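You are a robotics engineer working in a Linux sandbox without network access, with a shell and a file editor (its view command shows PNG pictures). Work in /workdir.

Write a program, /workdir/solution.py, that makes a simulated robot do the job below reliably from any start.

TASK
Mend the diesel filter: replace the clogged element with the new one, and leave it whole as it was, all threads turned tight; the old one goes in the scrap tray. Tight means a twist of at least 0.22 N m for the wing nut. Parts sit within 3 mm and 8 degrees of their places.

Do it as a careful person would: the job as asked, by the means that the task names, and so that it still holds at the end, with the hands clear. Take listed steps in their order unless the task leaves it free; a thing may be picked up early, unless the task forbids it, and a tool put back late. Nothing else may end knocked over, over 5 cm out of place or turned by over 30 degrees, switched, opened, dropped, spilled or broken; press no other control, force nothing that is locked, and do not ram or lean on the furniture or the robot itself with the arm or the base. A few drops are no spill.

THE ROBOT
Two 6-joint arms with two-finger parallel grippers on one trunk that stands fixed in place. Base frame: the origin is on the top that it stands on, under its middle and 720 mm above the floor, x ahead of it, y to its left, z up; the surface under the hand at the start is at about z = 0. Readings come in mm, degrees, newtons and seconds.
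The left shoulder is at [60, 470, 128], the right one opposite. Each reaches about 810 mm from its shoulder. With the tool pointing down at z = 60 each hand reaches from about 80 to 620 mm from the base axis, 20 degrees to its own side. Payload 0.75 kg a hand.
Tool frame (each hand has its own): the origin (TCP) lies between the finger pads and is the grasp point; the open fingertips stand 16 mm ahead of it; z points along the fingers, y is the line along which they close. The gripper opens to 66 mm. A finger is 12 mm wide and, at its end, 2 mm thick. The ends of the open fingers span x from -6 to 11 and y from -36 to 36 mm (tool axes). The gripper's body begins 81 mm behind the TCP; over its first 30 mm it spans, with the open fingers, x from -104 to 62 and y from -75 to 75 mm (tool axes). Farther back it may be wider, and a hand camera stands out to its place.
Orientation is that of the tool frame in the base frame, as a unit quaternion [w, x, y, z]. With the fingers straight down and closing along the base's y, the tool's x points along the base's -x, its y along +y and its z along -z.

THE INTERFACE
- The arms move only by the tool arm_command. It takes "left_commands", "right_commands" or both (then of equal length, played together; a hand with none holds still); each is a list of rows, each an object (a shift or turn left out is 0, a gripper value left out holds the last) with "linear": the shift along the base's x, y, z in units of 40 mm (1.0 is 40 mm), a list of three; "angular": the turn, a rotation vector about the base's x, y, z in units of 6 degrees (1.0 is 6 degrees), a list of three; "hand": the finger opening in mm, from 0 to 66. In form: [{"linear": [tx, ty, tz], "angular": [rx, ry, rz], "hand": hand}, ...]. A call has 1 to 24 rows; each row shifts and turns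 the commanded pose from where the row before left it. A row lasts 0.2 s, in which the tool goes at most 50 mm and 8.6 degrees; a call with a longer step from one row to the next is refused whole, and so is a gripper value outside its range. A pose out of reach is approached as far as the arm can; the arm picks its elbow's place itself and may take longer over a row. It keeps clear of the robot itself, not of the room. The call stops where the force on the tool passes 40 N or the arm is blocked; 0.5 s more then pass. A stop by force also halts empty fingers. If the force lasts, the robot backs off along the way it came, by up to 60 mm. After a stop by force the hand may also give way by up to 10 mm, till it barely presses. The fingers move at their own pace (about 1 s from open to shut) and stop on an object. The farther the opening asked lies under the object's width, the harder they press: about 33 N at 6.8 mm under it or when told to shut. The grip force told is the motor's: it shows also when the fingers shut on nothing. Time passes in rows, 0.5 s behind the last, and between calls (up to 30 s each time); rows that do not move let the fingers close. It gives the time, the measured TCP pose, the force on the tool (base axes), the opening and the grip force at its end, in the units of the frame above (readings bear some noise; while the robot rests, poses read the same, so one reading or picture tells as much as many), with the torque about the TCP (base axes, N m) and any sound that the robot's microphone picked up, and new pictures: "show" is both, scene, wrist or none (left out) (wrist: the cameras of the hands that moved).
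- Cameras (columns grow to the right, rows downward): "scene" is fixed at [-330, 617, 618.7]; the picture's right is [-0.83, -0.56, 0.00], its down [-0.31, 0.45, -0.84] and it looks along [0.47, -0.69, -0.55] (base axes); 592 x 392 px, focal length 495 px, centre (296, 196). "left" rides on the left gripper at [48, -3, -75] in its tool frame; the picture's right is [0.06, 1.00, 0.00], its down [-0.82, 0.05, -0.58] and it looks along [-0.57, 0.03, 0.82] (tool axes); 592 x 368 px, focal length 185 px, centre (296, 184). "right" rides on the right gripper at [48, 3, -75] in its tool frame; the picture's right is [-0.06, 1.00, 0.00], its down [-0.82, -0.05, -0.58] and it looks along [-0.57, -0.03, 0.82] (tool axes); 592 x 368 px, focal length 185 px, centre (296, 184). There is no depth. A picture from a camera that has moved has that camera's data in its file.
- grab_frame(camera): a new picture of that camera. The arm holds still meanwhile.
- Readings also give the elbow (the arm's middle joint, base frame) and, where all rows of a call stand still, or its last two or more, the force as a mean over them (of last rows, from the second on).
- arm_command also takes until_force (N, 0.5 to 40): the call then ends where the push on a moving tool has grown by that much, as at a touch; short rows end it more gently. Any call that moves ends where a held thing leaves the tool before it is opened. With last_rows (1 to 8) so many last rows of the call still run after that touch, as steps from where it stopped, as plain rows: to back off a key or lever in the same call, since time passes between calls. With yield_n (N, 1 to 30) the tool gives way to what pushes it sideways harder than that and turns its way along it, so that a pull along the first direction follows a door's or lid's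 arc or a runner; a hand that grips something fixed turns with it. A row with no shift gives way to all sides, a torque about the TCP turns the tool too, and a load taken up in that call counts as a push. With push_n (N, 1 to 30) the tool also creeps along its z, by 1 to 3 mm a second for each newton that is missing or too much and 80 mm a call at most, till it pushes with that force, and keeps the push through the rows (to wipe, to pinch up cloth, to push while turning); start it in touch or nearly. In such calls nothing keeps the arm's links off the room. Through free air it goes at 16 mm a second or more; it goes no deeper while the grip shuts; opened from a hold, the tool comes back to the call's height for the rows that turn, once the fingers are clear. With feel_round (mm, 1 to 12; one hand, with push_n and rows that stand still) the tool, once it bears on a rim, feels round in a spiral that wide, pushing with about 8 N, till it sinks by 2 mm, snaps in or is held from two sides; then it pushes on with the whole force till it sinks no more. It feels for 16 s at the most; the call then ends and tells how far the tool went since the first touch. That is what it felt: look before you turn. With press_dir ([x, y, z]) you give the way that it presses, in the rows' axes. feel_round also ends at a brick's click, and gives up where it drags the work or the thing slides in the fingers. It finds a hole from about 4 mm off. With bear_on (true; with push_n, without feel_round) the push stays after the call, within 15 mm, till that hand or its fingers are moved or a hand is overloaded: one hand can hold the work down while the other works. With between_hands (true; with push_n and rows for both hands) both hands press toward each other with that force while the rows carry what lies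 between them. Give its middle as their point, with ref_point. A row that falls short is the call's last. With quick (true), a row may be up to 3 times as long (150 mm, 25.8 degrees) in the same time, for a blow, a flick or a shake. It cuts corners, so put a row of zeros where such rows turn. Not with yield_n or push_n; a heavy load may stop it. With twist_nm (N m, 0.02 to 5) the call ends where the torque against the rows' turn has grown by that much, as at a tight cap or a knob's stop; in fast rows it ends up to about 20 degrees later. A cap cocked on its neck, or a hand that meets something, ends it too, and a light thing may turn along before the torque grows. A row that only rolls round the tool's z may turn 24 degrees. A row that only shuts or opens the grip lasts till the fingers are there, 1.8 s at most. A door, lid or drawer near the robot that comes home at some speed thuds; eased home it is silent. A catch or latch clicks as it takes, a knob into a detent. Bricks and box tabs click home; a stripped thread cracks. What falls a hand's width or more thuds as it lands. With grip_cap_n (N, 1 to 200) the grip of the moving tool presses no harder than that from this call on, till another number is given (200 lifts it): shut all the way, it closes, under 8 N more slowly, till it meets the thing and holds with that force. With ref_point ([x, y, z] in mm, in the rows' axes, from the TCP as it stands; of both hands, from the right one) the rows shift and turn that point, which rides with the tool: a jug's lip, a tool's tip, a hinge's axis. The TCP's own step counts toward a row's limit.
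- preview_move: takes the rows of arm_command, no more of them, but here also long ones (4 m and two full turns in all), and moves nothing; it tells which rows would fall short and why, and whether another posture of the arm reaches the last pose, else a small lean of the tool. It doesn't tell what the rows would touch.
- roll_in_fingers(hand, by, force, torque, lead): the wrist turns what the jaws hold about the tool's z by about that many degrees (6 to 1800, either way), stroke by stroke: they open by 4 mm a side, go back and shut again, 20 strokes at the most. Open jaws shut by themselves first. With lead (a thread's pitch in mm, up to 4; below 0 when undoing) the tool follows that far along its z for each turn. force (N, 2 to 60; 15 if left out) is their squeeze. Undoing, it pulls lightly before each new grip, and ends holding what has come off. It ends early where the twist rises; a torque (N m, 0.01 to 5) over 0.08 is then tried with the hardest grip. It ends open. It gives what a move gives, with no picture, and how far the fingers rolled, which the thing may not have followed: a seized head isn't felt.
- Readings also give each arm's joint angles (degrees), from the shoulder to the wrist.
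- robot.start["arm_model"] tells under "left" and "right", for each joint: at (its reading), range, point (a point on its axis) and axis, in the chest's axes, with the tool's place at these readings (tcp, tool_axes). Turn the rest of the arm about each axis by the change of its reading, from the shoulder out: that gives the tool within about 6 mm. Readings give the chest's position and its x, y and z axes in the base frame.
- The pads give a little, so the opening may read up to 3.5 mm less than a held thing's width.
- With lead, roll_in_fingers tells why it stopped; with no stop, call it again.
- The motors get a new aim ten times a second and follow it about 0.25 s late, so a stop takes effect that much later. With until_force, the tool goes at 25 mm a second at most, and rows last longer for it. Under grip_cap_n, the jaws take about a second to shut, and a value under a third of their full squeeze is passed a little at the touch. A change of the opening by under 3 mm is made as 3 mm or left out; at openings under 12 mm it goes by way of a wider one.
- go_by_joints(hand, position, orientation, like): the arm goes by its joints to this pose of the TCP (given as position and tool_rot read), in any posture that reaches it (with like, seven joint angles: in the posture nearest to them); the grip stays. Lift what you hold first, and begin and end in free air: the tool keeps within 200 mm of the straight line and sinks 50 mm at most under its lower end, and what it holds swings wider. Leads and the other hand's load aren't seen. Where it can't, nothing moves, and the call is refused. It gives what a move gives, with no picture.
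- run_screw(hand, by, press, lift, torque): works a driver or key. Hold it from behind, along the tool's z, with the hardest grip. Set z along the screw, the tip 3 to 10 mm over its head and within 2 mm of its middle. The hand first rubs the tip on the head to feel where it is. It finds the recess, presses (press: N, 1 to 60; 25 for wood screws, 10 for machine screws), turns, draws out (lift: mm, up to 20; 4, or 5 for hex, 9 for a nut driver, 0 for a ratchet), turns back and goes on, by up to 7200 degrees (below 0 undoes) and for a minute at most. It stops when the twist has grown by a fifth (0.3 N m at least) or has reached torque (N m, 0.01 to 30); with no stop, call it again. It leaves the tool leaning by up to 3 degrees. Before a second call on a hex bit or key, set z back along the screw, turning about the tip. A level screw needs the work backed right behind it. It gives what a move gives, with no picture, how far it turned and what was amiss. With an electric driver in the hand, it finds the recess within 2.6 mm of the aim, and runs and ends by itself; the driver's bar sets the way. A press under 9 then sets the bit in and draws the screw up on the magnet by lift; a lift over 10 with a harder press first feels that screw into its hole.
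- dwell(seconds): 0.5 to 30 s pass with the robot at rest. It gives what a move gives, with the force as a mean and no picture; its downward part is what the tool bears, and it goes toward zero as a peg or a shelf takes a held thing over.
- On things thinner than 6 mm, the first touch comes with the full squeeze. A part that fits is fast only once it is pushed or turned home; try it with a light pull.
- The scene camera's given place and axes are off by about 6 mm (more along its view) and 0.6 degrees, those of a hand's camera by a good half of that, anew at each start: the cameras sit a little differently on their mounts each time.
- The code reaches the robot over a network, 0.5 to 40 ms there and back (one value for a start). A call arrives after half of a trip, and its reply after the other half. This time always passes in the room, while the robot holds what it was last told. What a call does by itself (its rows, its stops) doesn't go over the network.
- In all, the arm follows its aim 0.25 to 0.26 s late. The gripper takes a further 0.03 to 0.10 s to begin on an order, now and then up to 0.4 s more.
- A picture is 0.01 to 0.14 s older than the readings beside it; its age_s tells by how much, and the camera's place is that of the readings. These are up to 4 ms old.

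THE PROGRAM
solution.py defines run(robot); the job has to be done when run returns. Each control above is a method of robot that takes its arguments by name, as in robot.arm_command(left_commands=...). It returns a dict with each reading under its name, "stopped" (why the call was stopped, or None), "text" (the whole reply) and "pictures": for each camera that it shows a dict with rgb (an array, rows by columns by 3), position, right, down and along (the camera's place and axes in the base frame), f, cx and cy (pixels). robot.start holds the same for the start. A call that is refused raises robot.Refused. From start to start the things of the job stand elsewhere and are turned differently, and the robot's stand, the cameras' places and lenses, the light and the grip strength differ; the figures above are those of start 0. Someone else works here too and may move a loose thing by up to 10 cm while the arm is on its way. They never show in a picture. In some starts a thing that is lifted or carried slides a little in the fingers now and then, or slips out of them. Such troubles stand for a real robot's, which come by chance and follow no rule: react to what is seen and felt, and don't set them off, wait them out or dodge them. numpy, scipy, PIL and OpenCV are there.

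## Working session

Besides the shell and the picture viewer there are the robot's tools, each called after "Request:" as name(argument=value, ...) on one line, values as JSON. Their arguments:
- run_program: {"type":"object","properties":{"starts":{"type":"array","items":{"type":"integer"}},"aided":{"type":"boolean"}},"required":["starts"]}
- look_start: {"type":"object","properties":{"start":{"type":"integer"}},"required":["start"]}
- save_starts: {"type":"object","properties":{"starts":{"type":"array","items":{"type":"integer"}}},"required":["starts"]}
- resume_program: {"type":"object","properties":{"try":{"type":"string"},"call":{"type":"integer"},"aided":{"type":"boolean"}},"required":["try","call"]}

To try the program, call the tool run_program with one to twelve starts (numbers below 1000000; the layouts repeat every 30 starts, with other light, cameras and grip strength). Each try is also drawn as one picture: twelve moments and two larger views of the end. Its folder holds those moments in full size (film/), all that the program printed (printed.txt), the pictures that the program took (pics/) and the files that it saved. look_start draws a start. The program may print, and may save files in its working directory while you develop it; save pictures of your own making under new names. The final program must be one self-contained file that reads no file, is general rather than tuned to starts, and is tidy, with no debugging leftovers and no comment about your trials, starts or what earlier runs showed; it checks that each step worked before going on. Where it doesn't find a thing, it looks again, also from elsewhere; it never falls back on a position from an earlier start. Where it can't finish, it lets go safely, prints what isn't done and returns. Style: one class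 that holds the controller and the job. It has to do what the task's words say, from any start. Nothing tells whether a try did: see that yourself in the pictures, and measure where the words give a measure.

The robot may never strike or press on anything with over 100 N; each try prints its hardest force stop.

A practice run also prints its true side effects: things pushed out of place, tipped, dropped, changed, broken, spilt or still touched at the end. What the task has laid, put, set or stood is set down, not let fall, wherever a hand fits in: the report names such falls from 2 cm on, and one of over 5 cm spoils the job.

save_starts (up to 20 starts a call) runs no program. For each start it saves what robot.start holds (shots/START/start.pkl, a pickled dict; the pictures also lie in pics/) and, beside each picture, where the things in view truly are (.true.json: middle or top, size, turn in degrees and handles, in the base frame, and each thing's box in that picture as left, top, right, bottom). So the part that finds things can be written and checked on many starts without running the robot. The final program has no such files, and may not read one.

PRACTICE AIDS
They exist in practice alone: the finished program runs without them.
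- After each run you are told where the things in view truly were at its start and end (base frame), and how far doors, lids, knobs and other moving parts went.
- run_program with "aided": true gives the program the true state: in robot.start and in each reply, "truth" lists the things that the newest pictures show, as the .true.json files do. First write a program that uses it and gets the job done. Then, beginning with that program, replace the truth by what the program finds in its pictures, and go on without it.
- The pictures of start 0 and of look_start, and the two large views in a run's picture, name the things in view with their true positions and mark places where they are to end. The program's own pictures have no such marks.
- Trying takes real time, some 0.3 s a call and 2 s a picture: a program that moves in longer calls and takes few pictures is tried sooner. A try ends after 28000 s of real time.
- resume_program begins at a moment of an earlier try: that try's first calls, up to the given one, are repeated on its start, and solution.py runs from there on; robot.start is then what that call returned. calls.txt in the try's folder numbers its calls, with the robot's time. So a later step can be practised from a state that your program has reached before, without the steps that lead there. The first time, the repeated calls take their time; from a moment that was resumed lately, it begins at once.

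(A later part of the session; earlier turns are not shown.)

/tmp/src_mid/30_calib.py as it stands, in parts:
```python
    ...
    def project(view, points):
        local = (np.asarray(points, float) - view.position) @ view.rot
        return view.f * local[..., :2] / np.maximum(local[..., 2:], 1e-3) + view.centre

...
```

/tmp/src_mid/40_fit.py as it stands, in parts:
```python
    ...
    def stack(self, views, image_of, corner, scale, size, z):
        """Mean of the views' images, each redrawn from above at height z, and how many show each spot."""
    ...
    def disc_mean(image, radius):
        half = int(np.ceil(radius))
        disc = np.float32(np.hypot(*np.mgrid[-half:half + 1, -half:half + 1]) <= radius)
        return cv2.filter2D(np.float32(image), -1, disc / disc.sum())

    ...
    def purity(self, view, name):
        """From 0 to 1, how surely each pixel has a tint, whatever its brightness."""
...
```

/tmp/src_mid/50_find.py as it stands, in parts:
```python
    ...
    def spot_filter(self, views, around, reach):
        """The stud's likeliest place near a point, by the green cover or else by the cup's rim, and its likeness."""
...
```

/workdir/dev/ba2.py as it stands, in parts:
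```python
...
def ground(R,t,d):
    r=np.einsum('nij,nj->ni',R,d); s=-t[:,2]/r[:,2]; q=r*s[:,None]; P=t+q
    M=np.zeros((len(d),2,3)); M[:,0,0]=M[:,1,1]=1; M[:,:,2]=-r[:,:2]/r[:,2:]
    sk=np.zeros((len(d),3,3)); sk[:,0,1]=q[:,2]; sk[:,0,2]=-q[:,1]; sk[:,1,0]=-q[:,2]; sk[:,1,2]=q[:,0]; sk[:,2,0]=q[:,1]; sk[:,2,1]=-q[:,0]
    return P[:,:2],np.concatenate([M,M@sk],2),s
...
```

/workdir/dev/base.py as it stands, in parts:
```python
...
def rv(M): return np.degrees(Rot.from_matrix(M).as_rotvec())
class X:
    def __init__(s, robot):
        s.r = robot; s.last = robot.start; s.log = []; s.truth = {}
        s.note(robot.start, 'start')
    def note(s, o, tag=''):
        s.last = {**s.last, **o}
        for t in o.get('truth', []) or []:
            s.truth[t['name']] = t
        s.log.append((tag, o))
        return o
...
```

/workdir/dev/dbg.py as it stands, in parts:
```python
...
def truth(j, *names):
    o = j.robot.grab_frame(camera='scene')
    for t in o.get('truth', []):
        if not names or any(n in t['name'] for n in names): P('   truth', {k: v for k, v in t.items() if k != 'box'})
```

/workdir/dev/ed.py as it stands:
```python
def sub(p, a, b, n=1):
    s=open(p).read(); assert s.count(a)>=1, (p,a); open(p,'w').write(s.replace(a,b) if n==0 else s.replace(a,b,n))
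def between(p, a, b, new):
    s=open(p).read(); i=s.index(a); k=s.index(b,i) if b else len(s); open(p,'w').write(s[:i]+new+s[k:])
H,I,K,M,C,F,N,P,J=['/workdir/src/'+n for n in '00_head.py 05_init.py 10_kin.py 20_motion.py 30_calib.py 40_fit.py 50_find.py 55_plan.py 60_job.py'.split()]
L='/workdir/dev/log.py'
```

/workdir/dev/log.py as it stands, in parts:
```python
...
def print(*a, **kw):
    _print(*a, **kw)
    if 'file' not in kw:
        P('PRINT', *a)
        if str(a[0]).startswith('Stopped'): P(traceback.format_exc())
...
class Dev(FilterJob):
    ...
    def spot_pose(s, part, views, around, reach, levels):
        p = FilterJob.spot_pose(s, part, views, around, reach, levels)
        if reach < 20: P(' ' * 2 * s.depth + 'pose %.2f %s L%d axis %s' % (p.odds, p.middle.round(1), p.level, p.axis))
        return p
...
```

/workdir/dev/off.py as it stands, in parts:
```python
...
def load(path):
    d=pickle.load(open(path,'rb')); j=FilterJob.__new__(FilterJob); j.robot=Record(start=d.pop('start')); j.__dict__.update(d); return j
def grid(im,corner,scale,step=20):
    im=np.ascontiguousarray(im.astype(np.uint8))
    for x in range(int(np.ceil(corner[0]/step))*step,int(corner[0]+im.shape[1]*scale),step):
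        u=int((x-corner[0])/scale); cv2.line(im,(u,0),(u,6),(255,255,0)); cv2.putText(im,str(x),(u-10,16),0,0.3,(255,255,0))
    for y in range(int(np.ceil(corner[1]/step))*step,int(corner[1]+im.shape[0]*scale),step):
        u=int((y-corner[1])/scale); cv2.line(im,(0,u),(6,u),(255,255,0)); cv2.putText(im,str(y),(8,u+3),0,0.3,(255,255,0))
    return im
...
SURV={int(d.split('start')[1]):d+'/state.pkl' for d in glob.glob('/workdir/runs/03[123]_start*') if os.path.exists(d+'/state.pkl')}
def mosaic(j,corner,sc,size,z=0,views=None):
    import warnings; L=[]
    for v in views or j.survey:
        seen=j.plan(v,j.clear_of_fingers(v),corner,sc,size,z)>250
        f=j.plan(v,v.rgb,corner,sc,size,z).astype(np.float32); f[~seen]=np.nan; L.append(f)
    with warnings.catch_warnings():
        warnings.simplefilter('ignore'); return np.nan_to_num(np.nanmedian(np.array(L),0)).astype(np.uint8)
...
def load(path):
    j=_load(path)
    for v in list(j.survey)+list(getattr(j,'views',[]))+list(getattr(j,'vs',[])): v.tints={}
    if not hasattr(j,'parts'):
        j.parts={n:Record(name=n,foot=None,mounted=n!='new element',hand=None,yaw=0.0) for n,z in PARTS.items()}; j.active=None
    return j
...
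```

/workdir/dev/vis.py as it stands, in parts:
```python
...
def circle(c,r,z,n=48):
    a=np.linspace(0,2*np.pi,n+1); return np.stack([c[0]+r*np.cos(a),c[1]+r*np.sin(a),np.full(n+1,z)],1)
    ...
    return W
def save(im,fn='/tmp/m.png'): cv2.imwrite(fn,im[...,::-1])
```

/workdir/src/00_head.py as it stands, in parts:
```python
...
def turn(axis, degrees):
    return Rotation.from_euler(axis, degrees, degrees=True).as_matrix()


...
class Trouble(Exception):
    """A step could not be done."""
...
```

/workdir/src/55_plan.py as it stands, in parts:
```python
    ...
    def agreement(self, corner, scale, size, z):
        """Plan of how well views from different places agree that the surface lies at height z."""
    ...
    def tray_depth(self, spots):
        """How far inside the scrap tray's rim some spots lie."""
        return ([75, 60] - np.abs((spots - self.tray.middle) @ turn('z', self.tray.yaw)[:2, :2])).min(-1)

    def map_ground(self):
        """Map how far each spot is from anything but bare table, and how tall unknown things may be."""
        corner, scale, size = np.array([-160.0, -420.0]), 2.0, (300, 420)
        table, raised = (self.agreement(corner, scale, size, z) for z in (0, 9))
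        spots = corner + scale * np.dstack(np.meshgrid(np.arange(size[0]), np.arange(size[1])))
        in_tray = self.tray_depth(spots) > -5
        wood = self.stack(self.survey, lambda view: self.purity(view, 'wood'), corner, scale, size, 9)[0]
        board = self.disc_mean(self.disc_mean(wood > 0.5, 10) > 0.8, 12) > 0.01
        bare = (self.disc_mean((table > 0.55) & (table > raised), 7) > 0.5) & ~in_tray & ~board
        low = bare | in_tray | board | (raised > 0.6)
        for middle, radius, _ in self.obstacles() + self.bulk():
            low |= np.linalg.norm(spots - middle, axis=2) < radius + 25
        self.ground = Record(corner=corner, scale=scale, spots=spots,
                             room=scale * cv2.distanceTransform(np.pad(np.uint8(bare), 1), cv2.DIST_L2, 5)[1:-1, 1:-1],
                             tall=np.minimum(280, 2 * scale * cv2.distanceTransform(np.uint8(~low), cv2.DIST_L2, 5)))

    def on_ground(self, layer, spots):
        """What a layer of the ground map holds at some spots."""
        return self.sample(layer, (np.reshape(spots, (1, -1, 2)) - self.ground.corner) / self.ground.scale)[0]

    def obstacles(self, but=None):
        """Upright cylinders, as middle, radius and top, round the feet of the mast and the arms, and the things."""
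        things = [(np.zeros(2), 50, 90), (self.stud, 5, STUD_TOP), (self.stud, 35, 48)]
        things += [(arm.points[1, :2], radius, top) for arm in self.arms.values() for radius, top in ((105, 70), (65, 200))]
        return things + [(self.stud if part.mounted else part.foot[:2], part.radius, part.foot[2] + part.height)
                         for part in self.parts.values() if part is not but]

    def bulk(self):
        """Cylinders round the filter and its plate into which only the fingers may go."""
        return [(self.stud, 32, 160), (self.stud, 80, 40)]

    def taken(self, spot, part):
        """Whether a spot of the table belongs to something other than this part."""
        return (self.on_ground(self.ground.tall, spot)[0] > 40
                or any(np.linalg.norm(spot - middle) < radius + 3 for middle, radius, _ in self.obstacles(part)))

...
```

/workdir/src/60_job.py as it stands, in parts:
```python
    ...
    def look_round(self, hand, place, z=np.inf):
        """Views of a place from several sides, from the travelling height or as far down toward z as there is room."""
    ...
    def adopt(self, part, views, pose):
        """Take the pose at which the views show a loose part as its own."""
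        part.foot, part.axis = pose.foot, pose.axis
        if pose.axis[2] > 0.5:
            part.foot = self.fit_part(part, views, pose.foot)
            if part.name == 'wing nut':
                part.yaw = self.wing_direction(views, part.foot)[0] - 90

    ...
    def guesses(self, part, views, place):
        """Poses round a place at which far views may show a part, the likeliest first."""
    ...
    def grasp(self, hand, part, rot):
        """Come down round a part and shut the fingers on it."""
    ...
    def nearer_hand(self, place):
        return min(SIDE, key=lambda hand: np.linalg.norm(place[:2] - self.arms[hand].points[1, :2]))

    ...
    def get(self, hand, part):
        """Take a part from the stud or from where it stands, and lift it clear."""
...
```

```bash
cd /workdir; cat > /tmp/t.py <<'EOF'
exec(open('/workdir/dev/off.py').read())
import time
ims=[]
for st in (46,72):
    j=load('/workdir/runs/040_start%s/state.pkl'%st); j.tried=[]
    for d in j.drops:
        if d.name!='spring': continue
        for v in d.far+d.near: v.tints={}
        for n,(f,m) in d.far[0].feet.items(): j.parts[n].foot,j.parts[n].mounted=f.copy(),m
        part=j.parts[d.name]; c=np.array(d.truth['centre'])
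        g=j.guesses(part,d.far,d.at[:2])
        print(st,c,d.truth['tilt'],d.at)
        for k,p in enumerate(g[:40]):
            true=np.linalg.norm(p.middle-c[:2])<12
            if k>9 and not true: continue
            s=j.spot_pose(part,j.survey,p.middle,3,[p.level])
            print('  ',k,'%.2f'%p.odds,'U' if p.axis[2]>.5 else 'L',p.middle.round(),p.level,'*' if true else '','room %.0f tall %.0f'%(j.on_ground(j.ground.room,p.middle)[0],j.on_ground(j.ground.tall,p.middle)[0]),'survey %.2f'%s.odds)
        row=[]
        for v in d.far:
            im=cv2.resize(v.rgb,None,fx=1,fy=1)
            for k,p in enumerate(g[:5]):
                u=j.project(v,np.r_[p.middle,p.level+10]); cv2.putText(im,str(k),(int(u[0])+8,int(u[1])),0,0.4,(255,0,255))
            u=j.project(v,c); cv2.circle(im,(int(u[0]),int(u[1])),14,(255,255,0))
            row.append(im)
        ims.append(np.hstack(row))
cv2.imwrite('/tmp/m.png',np.vstack(ims)[...,::-1])
EOF
python3 /tmp/t.py
```

```text
46 [216. -56.   8.] 90 [ 212. -132.    0.]
   0 1.41 L [113. -33.] 9  room 0 tall 0 survey 0.47
   1 1.33 U [  96. -266.] 0  room 0 tall 0 survey 0.93
   2 1.30 U [  95. -267.] 0  room 0 tall 0 survey 0.91
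   3 1.28 U [179.  34.] 0  room 0 tall 0 survey 0.39
   4 1.11 L [ 303. -111.] 9  room 0 tall 22 survey 0.67
   5 1.05 L [  60. -124.] 0  room 0 tall 0 survey 0.45
   6 1.03 L [ 324. -172.] 9  room 0 tall 26 survey 0.38
   7 1.02 L [215. -52.] 0 * room 42 tall 0 survey 0.15
   8 1.00 L [ 305. -107.] 0  room 0 tall 30 survey 0.43
   9 0.94 U [  94. -128.] 0  room 0 tall 0 survey 0.19
   21 0.71 L [220. -61.] 9 * room 52 tall 0 survey 0.12
46 [ 138. -206.   10.] 0 [ 212. -132.    0.]
   0 1.38 L [113. -33.] 9  room 0 tall 0 survey 0.47
   1 1.30 U [179.  34.] 0  room 0 tall 0 survey 0.39
   2 1.26 U [  95. -266.] 0  room 0 tall 0 survey 0.92
   3 1.20 U [  95. -267.] 0  room 0 tall 0 survey 0.91
   4 1.14 U [ 134. -202.] 0 * room 25 tall 0 survey 0.14
   5 1.08 L [ 305. -111.] 0  room 0 tall 26 survey 0.36
   6 1.06 L [  60. -124.] 0  room 0 tall 0 survey 0.45
   7 1.00 L [ 324. -172.] 9  room 0 tall 26 survey 0.38
   8 0.97 L [ 305. -107.] 0  room 0 tall 30 survey 0.43
   9 0.97 U [  95. -128.] 0  room 0 tall 0 survey 0.18
72 [ 126. -154.    8.] 90 [  56. -144.    0.]
   0 2.41 U [ 145. -314.] 0  room 0 tall 0 survey 0.37
   1 2.39 U [110. -44.] 0  room 0 tall 0 survey 1.50
   2 1.39 U [ -29. -296.] 0  room 48 tall 0 survey 0.42
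   3 1.28 U [-55.   3.] 0  room 0 tall 0 survey 0.55
   4 1.17 L [-106. -208.] 9  room 8 tall 0 survey 0.97
   5 1.11 U [  -6. -297.] 0  room 51 tall 0 survey 0.55
   6 1.09 U [134.  15.] 9  room 0 tall 0 survey 0.37
   7 1.07 L [-111. -217.] 0  room 7 tall 0 survey 0.89
   8 1.06 L [107. -23.] 0  room 0 tall 0 survey 0.91
   9 1.02 U [-92. -93.] 0  room 4 tall 0 survey 0.63
   13 0.91 L [ 129. -149.] 0 * room 19 tall 0 survey 0.28
   14 0.91 L [ 127. -149.] 0 * room 19 tall 0 survey 0.28
```

View /tmp/m.png

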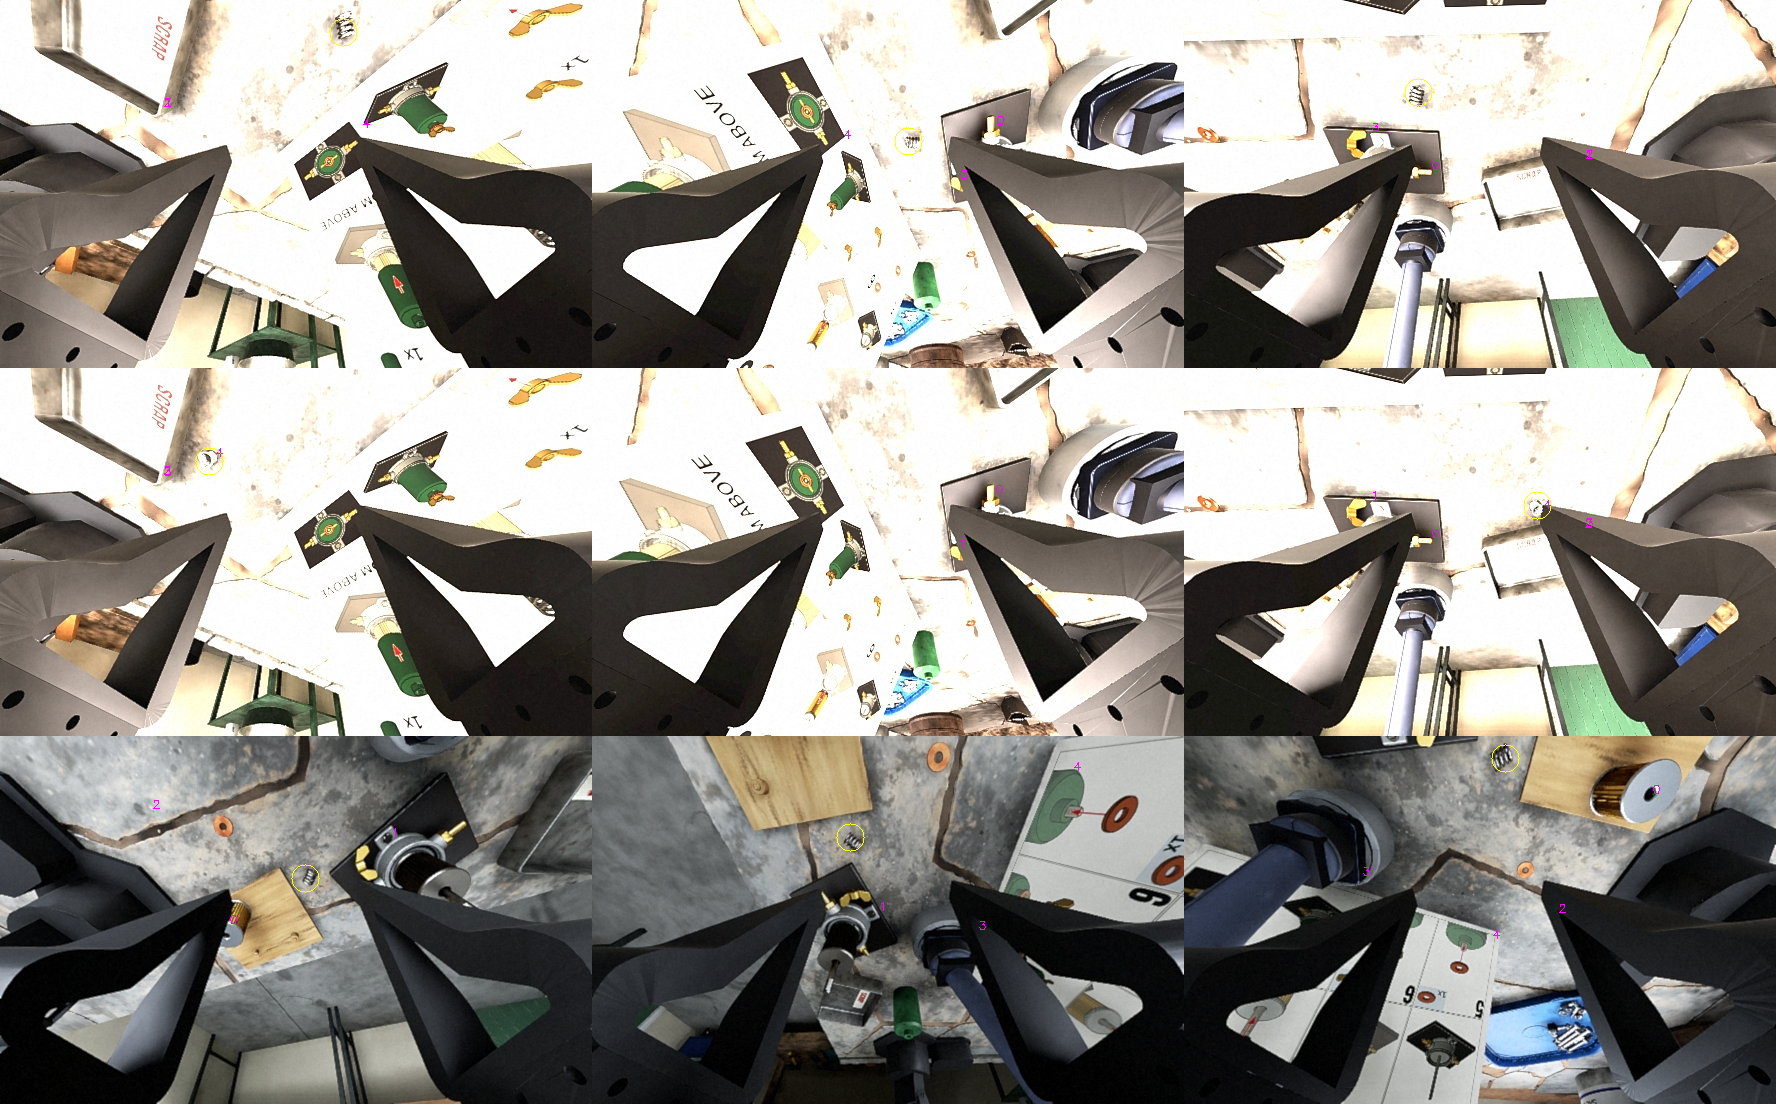

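```bash
cd /workdir; cat > /tmp/e.py <<'EOF'
exec(open('/workdir/dev/ed.py').read())
between(J,'    def guesses(','    def grasp(','''    def doubt(self, part, pose):
        """Odds against a pose: the first survey already showed the like of a small part there, or grips there failed."""
        before = self.spot_pose(part, self.survey, pose.middle, 2, [pose.level]).odds if part.height < 50 else 0
        return 1.5 * max(0, before - 0.35) + 0.08 * sum(np.linalg.norm(place[:2] - pose.middle) < 25 for place, _ in self.tried)

    def guesses(self, part, views, place):
        """Poses round a place at which far views may show a part, the likeliest first."""
        spots = place + 48 * np.mgrid[-3:4, -3:4].reshape(2, -1).T
        poses = [self.spot_pose(part, views, spot, 24, (0, 9)) for spot in spots]
        poses = [pose for pose in poses if not self.taken(pose.middle, part)]
        for name, level in (('cover', 124), ('old element', 100), ('new element', 100)):
            if self.parts[name].mounted and part.height < 50 and np.linalg.norm(place - self.stud) < 150:
                poses.append(self.spot_pose(part, views, self.stud, 24, [level]))
                break
        poses = [pose for pose in poses if pose.odds > 0.65]
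        for pose in poses:
            pose.odds += 0.25 * (self.on_ground(self.ground.room, pose.middle)[0] > 3) - self.doubt(part, pose)
        return sorted((pose for pose in poses if pose.odds > 0.6), key=lambda pose: -pose.odds)

    def search(self, part):
        """Find a loose part, first round the place where it last was and then all over the table."""
        last, checked, best = part.foot[:2], [], (0, None, None)
        places = np.array(list(product((40, 190, 340), (-330, -165, 0, 165, 330))))
        for count, place in enumerate([last, *places[np.argsort(np.linalg.norm(places - last, axis=1))]]):
            for guess in self.guesses(part, self.look_round(self.nearer_hand(place), place), place)[:4]:
                if best[0] < 1.2 and all(np.linalg.norm(guess.middle - spot) > 12 for spot in checked):
                    checked.append(guess.middle)
                    views = self.look_round(self.nearer_hand(guess.middle), guess.middle, guess.level + part.height + 45)
                    pose = self.spot_pose(part, views, guess.middle, 14, [guess.level] if guess.level > 9 else (0, 4, 9, 13))
                    best = max(best, (pose.odds - self.doubt(part, pose), views, pose), key=lambda entry: entry[0])
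            if best[0] > max(0.85, 1.1 - 0.04 * count):
                return self.adopt(part, *best[1:])
        raise Trouble('the %s does not show' % part.name)

''')
EOF
python3 /tmp/e.py; cat > /tmp/t.py <<'EOF'
exec(open('/workdir/dev/off.py').read())
import time
for st in sys.argv[1:]:
    j=load('/workdir/runs/040_start%s/state.pkl'%st); j.tried=[]
    for p in j.parts.values(): p.fell=False
    for d in j.drops:
        if d.name not in ('wing nut','spring','washer'): continue
        for v in d.far+d.near: v.tints={}
        for n,(f,m) in d.far[0].feet.items(): j.parts[n].foot,j.parts[n].mounted=f.copy(),m
        part=j.parts[d.name]; c=np.array(d.truth['centre'])
        t=time.time(); g=j.guesses(part,d.far,d.at[:2]); t=time.time()-t
        s='; '.join('%.2f%s%s'%(p.odds,'U' if p.axis[2]>.5 else 'L','*' if np.linalg.norm(p.middle-c[:2])<12 else str(p.middle.round().astype(int))) for p in g[:5])
        p=j.spot_pose(part,d.near,c[:2]+[3,-4],14,(0,4,9,13))
        print(st,'%-11s'%d.name,c.round().astype(int),'t%d'%d.truth['tilt'],'mv%d'%np.linalg.norm(c[:2]-d.at[:2]),'|',s,'| %.0fs near %.2f%s L%d doubt %.2f'%(t,p.odds,'U' if p.axis[2]>.5 else 'L',p.level,j.doubt(part,p)),flush=True)
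        for v in d.far+d.near: v.tints={}
EOF
(python3 /tmp/t.py 46 61 > /tmp/o1 2>&1 & python3 /tmp/t.py 64 72 > /tmp/o2 2>&1; wait); cat /tmp/o1 /tmp/o2
```

```text
46 wing nut    [190   4  11] t63 mv155 | 1.45U[196  21]; 1.37U[197  22]; 0.96U[ 64 244]; 0.87U[81 22] | 17s near 1.47L L4 doubt 0.00
46 wing nut    [143 177  11] t0 mv83 | 1.61U*; 1.04L[131 186]; 1.00U[ 62 245]; 0.96U[76 16]; 0.63L[131  73] | 17s near 1.34U L0 doubt 0.00
46 wing nut    [227 126   8] t90 mv30 | 1.73L*; 1.28U[212 130]; 0.99U[ 56 252]; 0.88U[77 16]; 0.61L[131  73] | 16s near 1.73L L0 doubt 0.00
46 spring      [216 -56   8] t90 mv76 | 1.28L[113 -33]; 1.27L*; 1.24U[179  34]; 1.03L[ 324 -172]; 1.00U[ 290 -265] | 15s near 1.31L L0 doubt 0.00
46 spring      [ 138 -206   10] t0 mv104 | 1.39U*; 1.26U[179  34]; 1.25L[113 -33]; 1.15L[  45 -107]; 1.14U[ 141 -193] | 18s near 1.89U L0 doubt 0.00
46 washer      [182 325   2] t180 mv52 | 1.76U*; 1.69U*; 1.02L[258 407]; 0.99L[210 349]; 0.99L[195 205] | 7s near 1.70U L0 doubt 0.00
61 wing nut    [ 243 -260   11] t0 mv44 | 1.76U* | 12s near 1.56U L0 doubt 0.00
61 wing nut    [ 266 -194    8] t90 mv28 | 1.76L*; 1.51L*; 1.51L*; 1.44L* | 14s near 1.84L L0 doubt 0.00
61 wing nut    [ 231 -131   16] t140 mv86 | 1.34L*; 0.82U* | 12s near 1.12L L4 doubt 0.00
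61 wing nut    [ 241 -208    8] t90 mv10 | 1.96L*; 0.97U[ 226 -204]; 0.95L[ 253 -184]; 0.91L[ 275 -198] | 14s near 1.92L L0 doubt 0.00
61 washer      [ 238 -336    2] t180 mv38 | 1.92U*; 1.14L[ 302 -166]; 1.14L[ 293 -133]; 1.12L[ 288 -222]; 1.11L[ 330 -247] | 7s near 1.73U L0 doubt 0.00
64 washer      [288 358   2] t0 mv4 | 1.83U*; 1.10L[261 335]; 1.01U[409 254]; 1.00U[405 256]; 0.97L[204 339] | 8s near 1.68U L0 doubt 0.00
72 wing nut    [  39 -143   11] t0 mv17 | 1.49U*; 1.15U*; 1.02U[ 145 -313]; 0.93U[ -31 -303]; 0.84L[-109 -200] | 20s near 1.36U L0 doubt 0.00
72 wing nut    [  56 -148   11] t0 mv4 | 1.66U*; 1.07U[ 145 -313]; 0.90U[ -32 -303]; 0.69U[157 -72]; 0.61L[-111 -147] | 17s near 1.33U L0 doubt 0.00
72 wing nut    [ 221 -157   11] t0 mv165 | 1.36U*; 1.07U[ 145 -314]; 0.92U[ -32 -303]; 0.83L[-109 -200]; 0.61L[-111 -147] | 18s near 1.35U L0 doubt 0.00
72 wing nut    [133 -81  20] t90 mv99 | 1.31L*; 1.22L*; 1.07U[117 -70]; 1.06U[116 -73]; 1.04U[ 145 -313] | 20s near 1.50L L13 doubt 0.00
72 spring      [ 126 -154    8] t90 mv70 | 2.41U[ 145 -314]; 1.59U[ -29 -296]; 1.16L*; 1.16L*; 1.15U[  -6 -297] | 15s near 1.30L L0 doubt 0.00
72 washer      [  26 -228    2] t180 mv13 | 1.82U*; 0.85L[  -5 -112]; 0.79L[  -5 -239]; 0.78L[  -5 -302]; 0.78L[  -5 -248] | 6s near 1.64U L0 doubt 0.00
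```

```bash
cd /workdir; cat > /tmp/t.py <<'EOF'
exec(open('/workdir/dev/off.py').read())
ims=[]
for st in (46,61,64,72):
    j=load('/workdir/runs/040_start%s/state.pkl'%st); j.tried=[]
    for n,(f,m) in [(n,v) for n,v in j.views[20].feet.items()]: j.parts[n].foot,j.parts[n].mounted=f.copy(),m
    src=open('/workdir/src/55_plan.py').read()
    corner=np.array([-160.,-420.])
    import inspect
    code=src[src.index('    def map_ground'):src.index('    def on_ground')].replace('(300, 420)','(360, 420)')
    ns=dict(globals()); exec('class X:\n'+code,ns); ns['X'].map_ground(j)
    m=mosaic(j,corner,2,(360,420)); g=j.ground
    im=m.copy(); im[g.room>0]=im[g.room>0]*0.6+np.array([0,100,0])
    t=np.clip(g.tall/280,0,1)[...,None]; im=im*(1-0.7*(t>0.05))+0.7*(t>0.05)*np.array([255,0,0])*t
    ims.append(np.vstack([grid(m,corner,2,50),grid(im,corner,2,50)]))
cv2.imwrite('/tmp/m.png',np.hstack(ims)[...,::-1])
EOF
python3 /tmp/t.py
```

```text
(no output)
```

View /tmp/m.png

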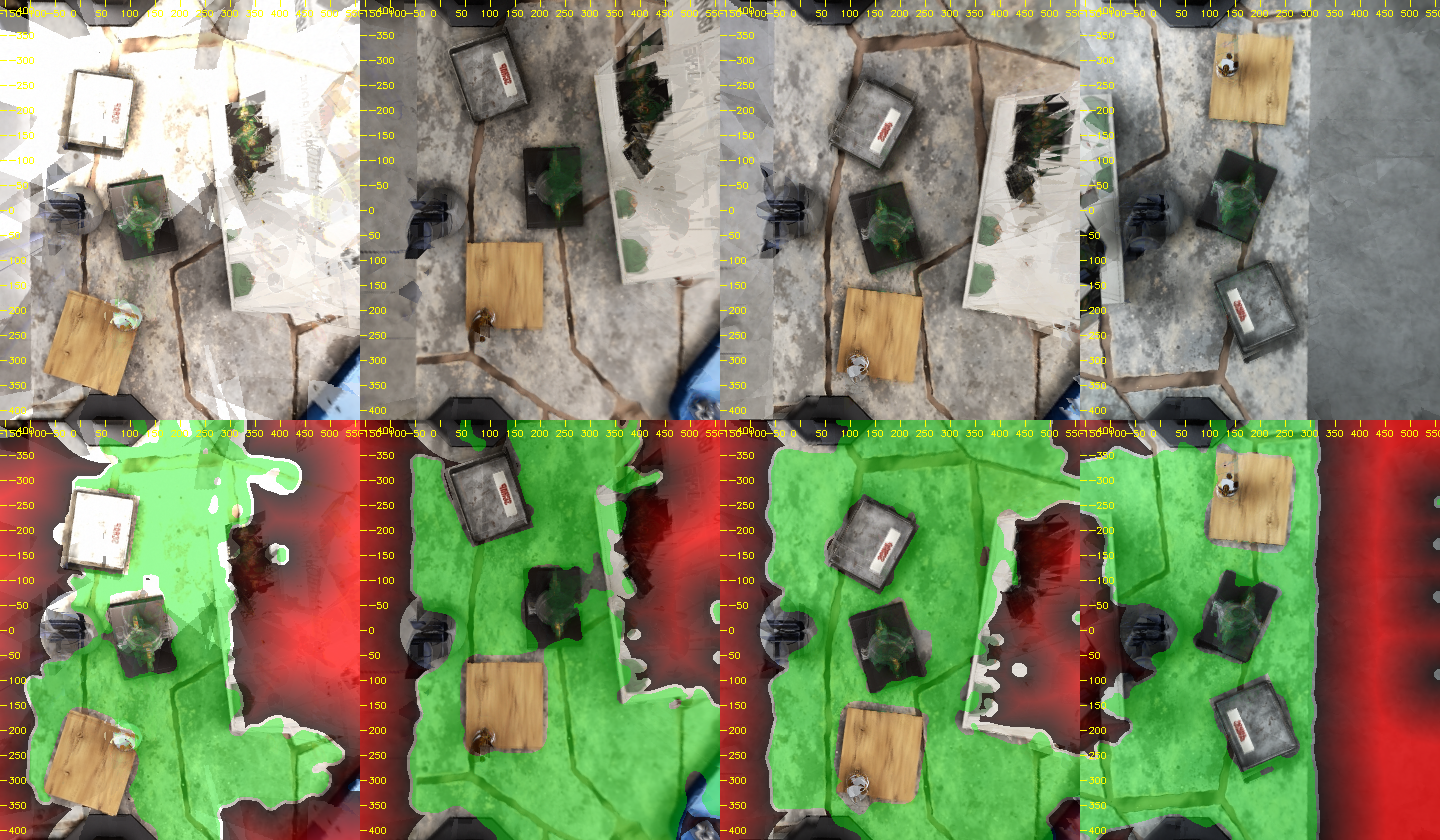

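```bash
cd /workdir; cat > /tmp/t.py <<'EOF'
exec(open('/workdir/dev/off.py').read())
print(sorted(SURV))
import json
for st in (0,4,16,12):
    fs=glob.glob('/workdir/shots/%d/pics/*scene*.true.json'%st)
    if fs:
        d=json.load(open(fs[0])); d=d if isinstance(d,list) else d.get('things',d)
        for t in d:
            if not any(k in t['name'] for k in ('element','washer','nut','spring','cover')): print(st,{k:v for k,v in t.items() if k!='box'})
EOF
python3 /tmp/t.py
```

```text
[0, 1, 2, 3, 4, 5, 6, 7, 8, 9, 10, 12, 13, 14, 15, 16, 17, 18, 19, 20, 21, 22, 23, 24, 25, 26, 27, 28, 29]
0 {'name': 'filter head', 'centre': [153.0, 61.0, 72.0], 'size': [160.0, 110.0, 143.0], 'yaw': -85.0, 'tilt': 0, 'foot_top_z': [0.0, 143.0]}
0 {'name': 'leaflet', 'centre': [401.0, 20.0, 133.0], 'size': [420.0, 193.0, 265.0], 'yaw': -95.0, 'tilt': 0, 'foot_top_z': [0.0, 265.0]}
0 {'name': 'scrap tray', 'centre': [108.0, -226.0, 18.0], 'size': [150.0, 120.0, 35.0], 'yaw': -114.0, 'tilt': 0, 'foot_top_z': [0.0, 35.0]}
0 {'name': 'filter board', 'centre': [79.0, 291.0, 11.0], 'size': [170.0, 150.0, 22.0], 'yaw': -77.0, 'tilt': 0, 'foot_top_z': [0.0, 22.0]}
0 {'name': 'thick short bolt', 'centre': [452.0, 469.0, 11.0], 'size': [20.0, 17.0, 42.0], 'yaw': 67.0, 'tilt': 96, 'foot_top_z': [0.0, 22.0]}
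0 {'name': 'thin short bolt', 'centre': [478.0, 505.0, 9.0], 'size': [15.0, 13.0, 55.0], 'yaw': 105.0, 'tilt': 93, 'foot_top_z': [1.0, 17.0]}
4 {'name': 'filter head', 'centre': [175.0, 33.0, 72.0], 'size': [160.0, 110.0, 143.0], 'yaw': -106.0, 'tilt': 0, 'foot_top_z': [0.0, 143.0]}
4 {'name': 'scrap', 'top': [146.0, -172.0, 4.0], 'size': [144.0, 114.0], 'yaw': -62.0}
4 {'name': 'leaflet', 'centre': [453.0, -1.0, 133.0], 'size': [420.0, 193.0, 265.0], 'yaw': -81.0, 'tilt': 0, 'foot_top_z': [0.0, 265.0]}
4 {'name': 'filter board', 'centre': [163.0, 244.0, 11.0], 'size': [170.0, 150.0, 22.0], 'yaw': -83.0, 'tilt': 0, 'foot_top_z': [0.0, 22.0]}
4 {'name': 'scrap tray', 'centre': [146.0, -172.0, 18.0], 'size': [150.0, 120.0, 35.0], 'yaw': -62.0, 'tilt': 0, 'foot_top_z': [0.0, 35.0]}
16 {'name': 'filter head', 'centre': [129.0, 14.0, 72.0], 'size': [160.0, 110.0, 143.0], 'yaw': -101.0, 'tilt': 0, 'foot_top_z': [0.0, 143.0]}
16 {'name': 'scrap', 'top': [45.0, -200.0, 4.0], 'size': [144.0, 114.0], 'yaw': -83.0}
16 {'name': 'leaflet', 'centre': [374.0, -16.0, 133.0], 'size': [420.0, 193.0, 265.0], 'yaw': -96.0, 'tilt': 0, 'foot_top_z': [0.0, 265.0]}
16 {'name': 'scrap tray', 'centre': [45.0, -200.0, 18.0], 'size': [150.0, 120.0, 35.0], 'yaw': -83.0, 'tilt': 0, 'foot_top_z': [0.0, 35.0]}
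16 {'name': 'filter board', 'centre': [28.0, 265.0, 11.0], 'size': [170.0, 150.0, 22.0], 'yaw': -72.0, 'tilt': 0, 'foot_top_z': [0.0, 22.0]}
12 {'name': 'filter head', 'centre': [153.0, -33.0, 72.0], 'size': [160.0, 110.0, 143.0], 'yaw': 112.0, 'tilt': 0, 'foot_top_z': [0.0, 143.0]}
12 {'name': 'scrap', 'top': [191.0, 182.0, 4.0], 'size': [144.0, 114.0], 'yaw': 66.0}
12 {'name': 'scrap tray', 'centre': [191.0, 182.0, 18.0], 'size': [150.0, 120.0, 35.0], 'yaw': 66.0, 'tilt': 0, 'foot_top_z': [0.0, 35.0]}
12 {'name': 'filter board', 'centre': [179.0, -266.0, 11.0], 'size': [170.0, 150.0, 22.0], 'yaw': 95.0, 'tilt': 0, 'foot_top_z': [0.0, 22.0]}
```

```bash
cd /workdir; cat > /tmp/e.py <<'EOF'
exec(open('/workdir/dev/ed.py').read())
between(P,'    def map_ground(','    def on_ground(','''    def map_ground(self):
        """Map how far each spot is from anything but bare table, and how tall unknown things may be.

        They are taken to rise away from the known ground; ahead of the robot they may also have upright sides.
        """
        corner, scale, size = np.array([-160.0, -420.0]), 2.0, (360, 420)
        table, raised = (self.agreement(corner, scale, size, z) for z in (0, 9))
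        spots = corner + scale * np.dstack(np.meshgrid(np.arange(size[0]), np.arange(size[1])))
        in_tray = self.tray_depth(spots) > -5
        wood = self.stack(self.survey, lambda view: self.purity(view, 'wood'), corner, scale, size, 9)[0]
        board = self.disc_mean(self.disc_mean(wood > 0.5, 10) > 0.8, 12) > 0.01
        bare = (self.disc_mean((table > 0.55) & (table > raised), 7) > 0.5) & ~in_tray & ~board
        low = bare | in_tray | board | (raised > 0.6)
        for middle, radius, _ in self.obstacles() + self.bulk():
            low |= np.linalg.norm(spots - middle, axis=2) < radius + 25
        unknown = np.uint8(self.disc_mean(low, 12) < 0.5)
        ahead = scale * np.cumsum(unknown * (spots[..., 0] > 270), axis=1, dtype=np.float32)
        depth = np.maximum(scale * cv2.distanceTransform(np.uint8(~low), cv2.DIST_L2, 5),
                           cv2.dilate(ahead, np.ones((41, 1))) * cv2.dilate(unknown, np.ones((25, 1))))
        self.ground = Record(corner=corner, scale=scale, spots=spots, tall=np.minimum(280, 2 * depth),
                             room=scale * cv2.distanceTransform(np.pad(np.uint8(bare), 1), cv2.DIST_L2, 5)[1:-1, 1:-1])

''')
EOF
python3 /tmp/e.py; cat > /tmp/t.py <<'EOF'
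exec(open('/workdir/dev/off.py').read())
import json
ims=[]
for st in sorted(SURV)[int(sys.argv[1])::2]:
    j=load(SURV[st]); j.tried=[]
    T={}
    for f in glob.glob('/workdir/shots/%d/pics/*.true.json'%st):
        d=json.load(open(f)); d=d if isinstance(d,list) else d.get('things',d)
        T.update({t['name']:t for t in d})
    if 'leaflet' not in T or T['leaflet']['centre'][0]<100: continue
    j.stud=np.array(T['filter head']['centre'][:2]); j.tray=Record(middle=np.array(T['scrap tray']['centre'][:2]),yaw=T['scrap tray']['yaw'])
    for n,p in j.parts.items(): p.mounted=n!='new element'; p.foot=np.r_[j.stud,p.seat] if p.mounted else np.r_[T['new element']['centre'][:2],9]
    fl=j.spot_filter(j.survey,np.array([190,0]),160)
    j.map_ground(); g=j.ground; t=T['leaflet']
    uv=(g.spots-t['centre'][:2])@turn('z',t['yaw']+90)[:2,:2]
    inside=(np.abs(uv[...,1])<210)&(np.abs(uv[...,0])<96.5)
    true=np.minimum(265,1.5*(uv[...,0]+96.5))*inside
    under=(true-g.tall)*inside
    print(st,'filter %.2f err %.1f'%(fl[1],np.linalg.norm(fl[0]-j.stud)),'under max %.0f, cells>60: %d'%(under.max(),(under>60).sum()),'bare but tall>40: %d'%((g.room>20)&(g.tall>40)).sum(),flush=True)
    im=np.dstack([np.clip(g.tall,0,255),(g.room>0)*120,np.clip(under*2,0,255)]).astype(np.uint8)
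    c,_=cv2.findContours(np.uint8(inside),0,1); cv2.drawContours(im,c,-1,(255,255,255),1); cv2.putText(im,str(st),(5,30),0,1,(255,255,0))
    ims.append(cv2.resize(im,None,fx=.5,fy=.5,interpolation=cv2.INTER_AREA))
np.save('/tmp/ims%s.npy'%sys.argv[1],np.array(ims))
EOF
(python3 /tmp/t.py 0 > /tmp/o1 2>&1 & python3 /tmp/t.py 1 > /tmp/o2 2>&1; wait); cat /tmp/o1 /tmp/o2; python3 -c "
import numpy as np,cv2
a=list(np.load('/tmp/ims0.npy'))+list(np.load('/tmp/ims1.npy'))
while len(a)%7: a.append(a[0]*0)
cv2.imwrite('/tmp/m.png',np.vstack([np.hstack(a[i:i+7]) for i in range(0,len(a),7)])[...,::-1])"
```

```text
0 filter 0.79 err 5.4 under max 80, cells>60: 816 bare but tall>40: 55
2 filter 0.78 err 2.9 under max 101, cells>60: 1309 bare but tall>40: 99
4 filter 0.83 err 3.6 under max 82, cells>60: 618 bare but tall>40: 41
8 filter 0.80 err 4.1 under max 75, cells>60: 67 bare but tall>40: 168
10 filter 0.88 err 2.5 under max 104, cells>60: 2561 bare but tall>40: 83
15 filter 0.89 err 7.9 under max 78, cells>60: 146 bare but tall>40: 78
17 filter 0.80 err 1.4 under max 114, cells>60: 459 bare but tall>40: 185
21 filter 0.85 err 2.3 under max 68, cells>60: 8 bare but tall>40: 108
23 filter 0.82 err 1.6 under max 265, cells>60: 464 bare but tall>40: 81
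3 filter 0.79 err 2.7 under max 89, cells>60: 904 bare but tall>40: 170
5 filter 0.81 err 1.7 under max 265, cells>60: 472 bare but tall>40: 95
7 filter 0.82 err 2.9 under max 95, cells>60: 572 bare but tall>40: 50
14 filter 0.84 err 3.5 under max 99, cells>60: 2985 bare but tall>40: 110
16 filter 0.82 err 0.6 under max 81, cells>60: 650 bare but tall>40: 84
Traceback (most recent call last):
  File "/tmp/t.py", line 11, in <module>
    j.stud=np.array(T['filter head']['centre'][:2]); j.tray=Record(middle=np.array(T['scrap tray']['centre'][:2]),yaw=T['scrap tray']['yaw'])
                                                                                   ~^^^^^^^^^^^^^^
KeyError: 'scrap tray'Traceback (most recent call last):
  File "<string>", line 3, in <module>
    a=list(np.load('/tmp/ims0.npy'))+list(np.load('/tmp/ims1.npy'))
                                          ~~~~~~~^^^^^^^^^^^^^^^^^
    fid = stack.enter_context(open(os.fspath(file), "rb"))
                              ~~~~^^^^^^^^^^^^^^^^^^^^^^^
FileNotFoundError: [Errno 2] No such file or directory: '/tmp/ims1.npy'
```

View /tmp/m.png

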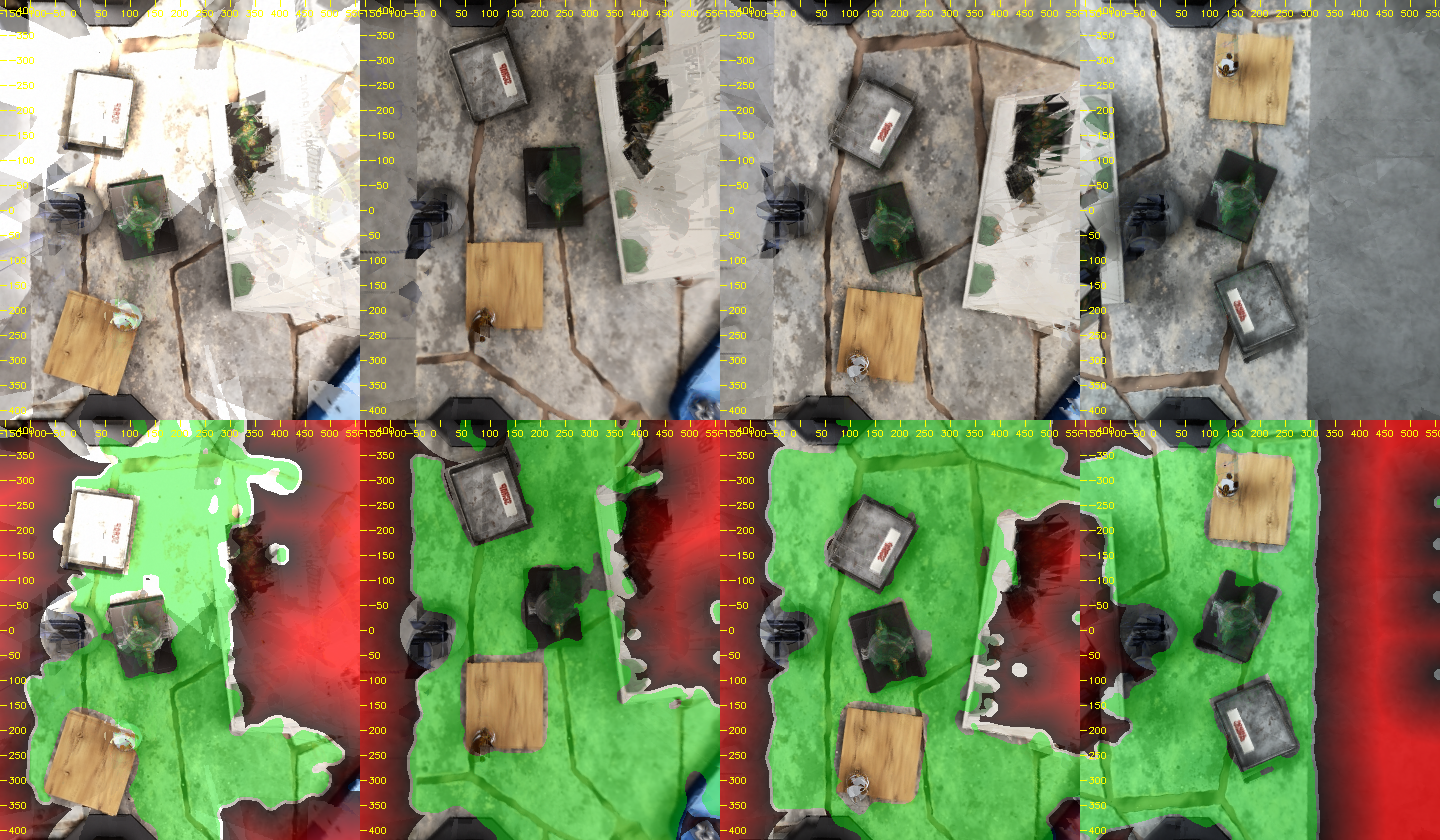

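```bash
cd /workdir; sed -i "s/if 'leaflet' not in T or/if 'leaflet' not in T or 'scrap tray' not in T or/" /tmp/t.py; python3 /tmp/t.py 1 | tail -4; python3 -c "
import numpy as np,cv2
a=list(np.load('/tmp/ims0.npy'))+list(np.load('/tmp/ims1.npy'))
while len(a)%7: a.append(a[0]*0)
m=np.vstack([np.hstack(a[i:i+7]) for i in range(0,len(a),7)])[...,::-1]
s=cv2.imread('/workdir/start0/pics/000_scene.png'); s=cv2.resize(s,(m.shape[1],int(s.shape[0]*m.shape[1]/s.shape[1])))
cv2.imwrite('/tmp/m.png',np.vstack([m,s[:500]]))"
```

```text
14 filter 0.84 err 3.5 under max 99, cells>60: 2985 bare but tall>40: 110
16 filter 0.82 err 0.6 under max 81, cells>60: 650 bare but tall>40: 84
26 filter 0.88 err 1.8 under max 103, cells>60: 2972 bare but tall>40: 71
28 filter 0.84 err 11.0 under max 114, cells>60: 2347 bare but tall>40: 141
```

View /tmp/m.png

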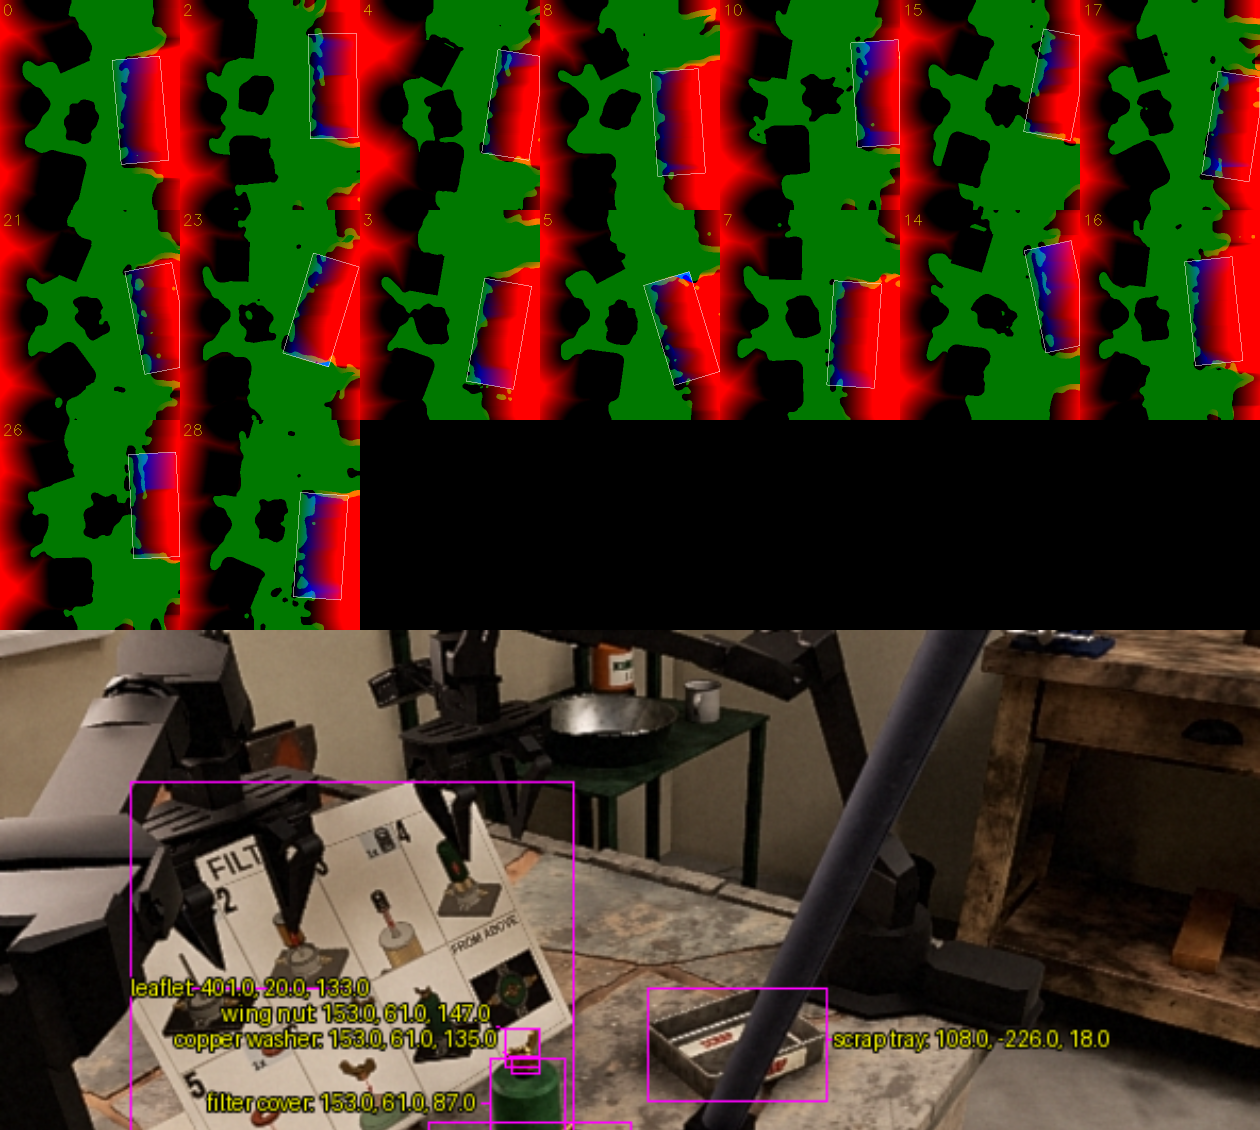

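```bash
cd /workdir; cat > /tmp/e.py <<'EOF'
exec(open('/workdir/dev/ed.py').read())
sub(P,"""        unknown = np.uint8(self.disc_mean(low, 12) < 0.5)
        ahead = scale * np.cumsum(unknown * (spots[..., 0] > 270), axis=1, dtype=np.float32)
        depth = np.maximum(scale * cv2.distanceTransform(np.uint8(~low), cv2.DIST_L2, 5),
                           cv2.dilate(ahead, np.ones((41, 1))) * cv2.dilate(unknown, np.ones((25, 1))))
""","""        unknown = cv2.dilate(np.uint8((self.disc_mean(low, 12) < 0.5) & (spots[..., 0] > 290)), np.ones((25, 19)))
        ahead = unknown * cv2.dilate(scale * np.cumsum(unknown, axis=1, dtype=np.float32), np.ones((31, 1)))
        depth = np.maximum(ahead, scale * cv2.distanceTransform(np.uint8(~low), cv2.DIST_L2, 5))
""")
EOF
python3 /tmp/e.py; sed -i 's/1.5\*(uv\[...,0\]+96.5))\*inside/np.maximum(0,1.73*(uv[...,0]+80)))*inside/' /tmp/t.py; (python3 /tmp/t.py 0 > /tmp/o1 2>&1 & python3 /tmp/t.py 1 > /tmp/o2 2>&1; wait); cat /tmp/o1 /tmp/o2
```

```text
0 filter 0.79 err 5.4 under max 33, cells>60: 0 bare but tall>40: 469
2 filter 0.78 err 2.9 under max 57, cells>60: 0 bare but tall>40: 617
4 filter 0.83 err 3.6 under max 37, cells>60: 0 bare but tall>40: 379
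8 filter 0.80 err 4.1 under max 27, cells>60: 0 bare but tall>40: 627
10 filter 0.88 err 2.5 under max 61, cells>60: 6 bare but tall>40: 346
15 filter 0.89 err 7.9 under max 31, cells>60: 0 bare but tall>40: 251
17 filter 0.80 err 1.4 under max 71, cells>60: 21 bare but tall>40: 491
21 filter 0.85 err 2.3 under max 19, cells>60: 0 bare but tall>40: 536
23 filter 0.82 err 1.6 under max 265, cells>60: 108 bare but tall>40: 528
3 filter 0.79 err 2.7 under max 42, cells>60: 0 bare but tall>40: 458
5 filter 0.81 err 1.7 under max 265, cells>60: 279 bare but tall>40: 366
7 filter 0.82 err 2.9 under max 46, cells>60: 0 bare but tall>40: 244
14 filter 0.84 err 3.5 under max 58, cells>60: 0 bare but tall>40: 305
16 filter 0.82 err 0.6 under max 34, cells>60: 0 bare but tall>40: 461
26 filter 0.88 err 1.8 under max 59, cells>60: 0 bare but tall>40: 246
28 filter 0.84 err 11.0 under max 72, cells>60: 37 bare but tall>40: 324
```

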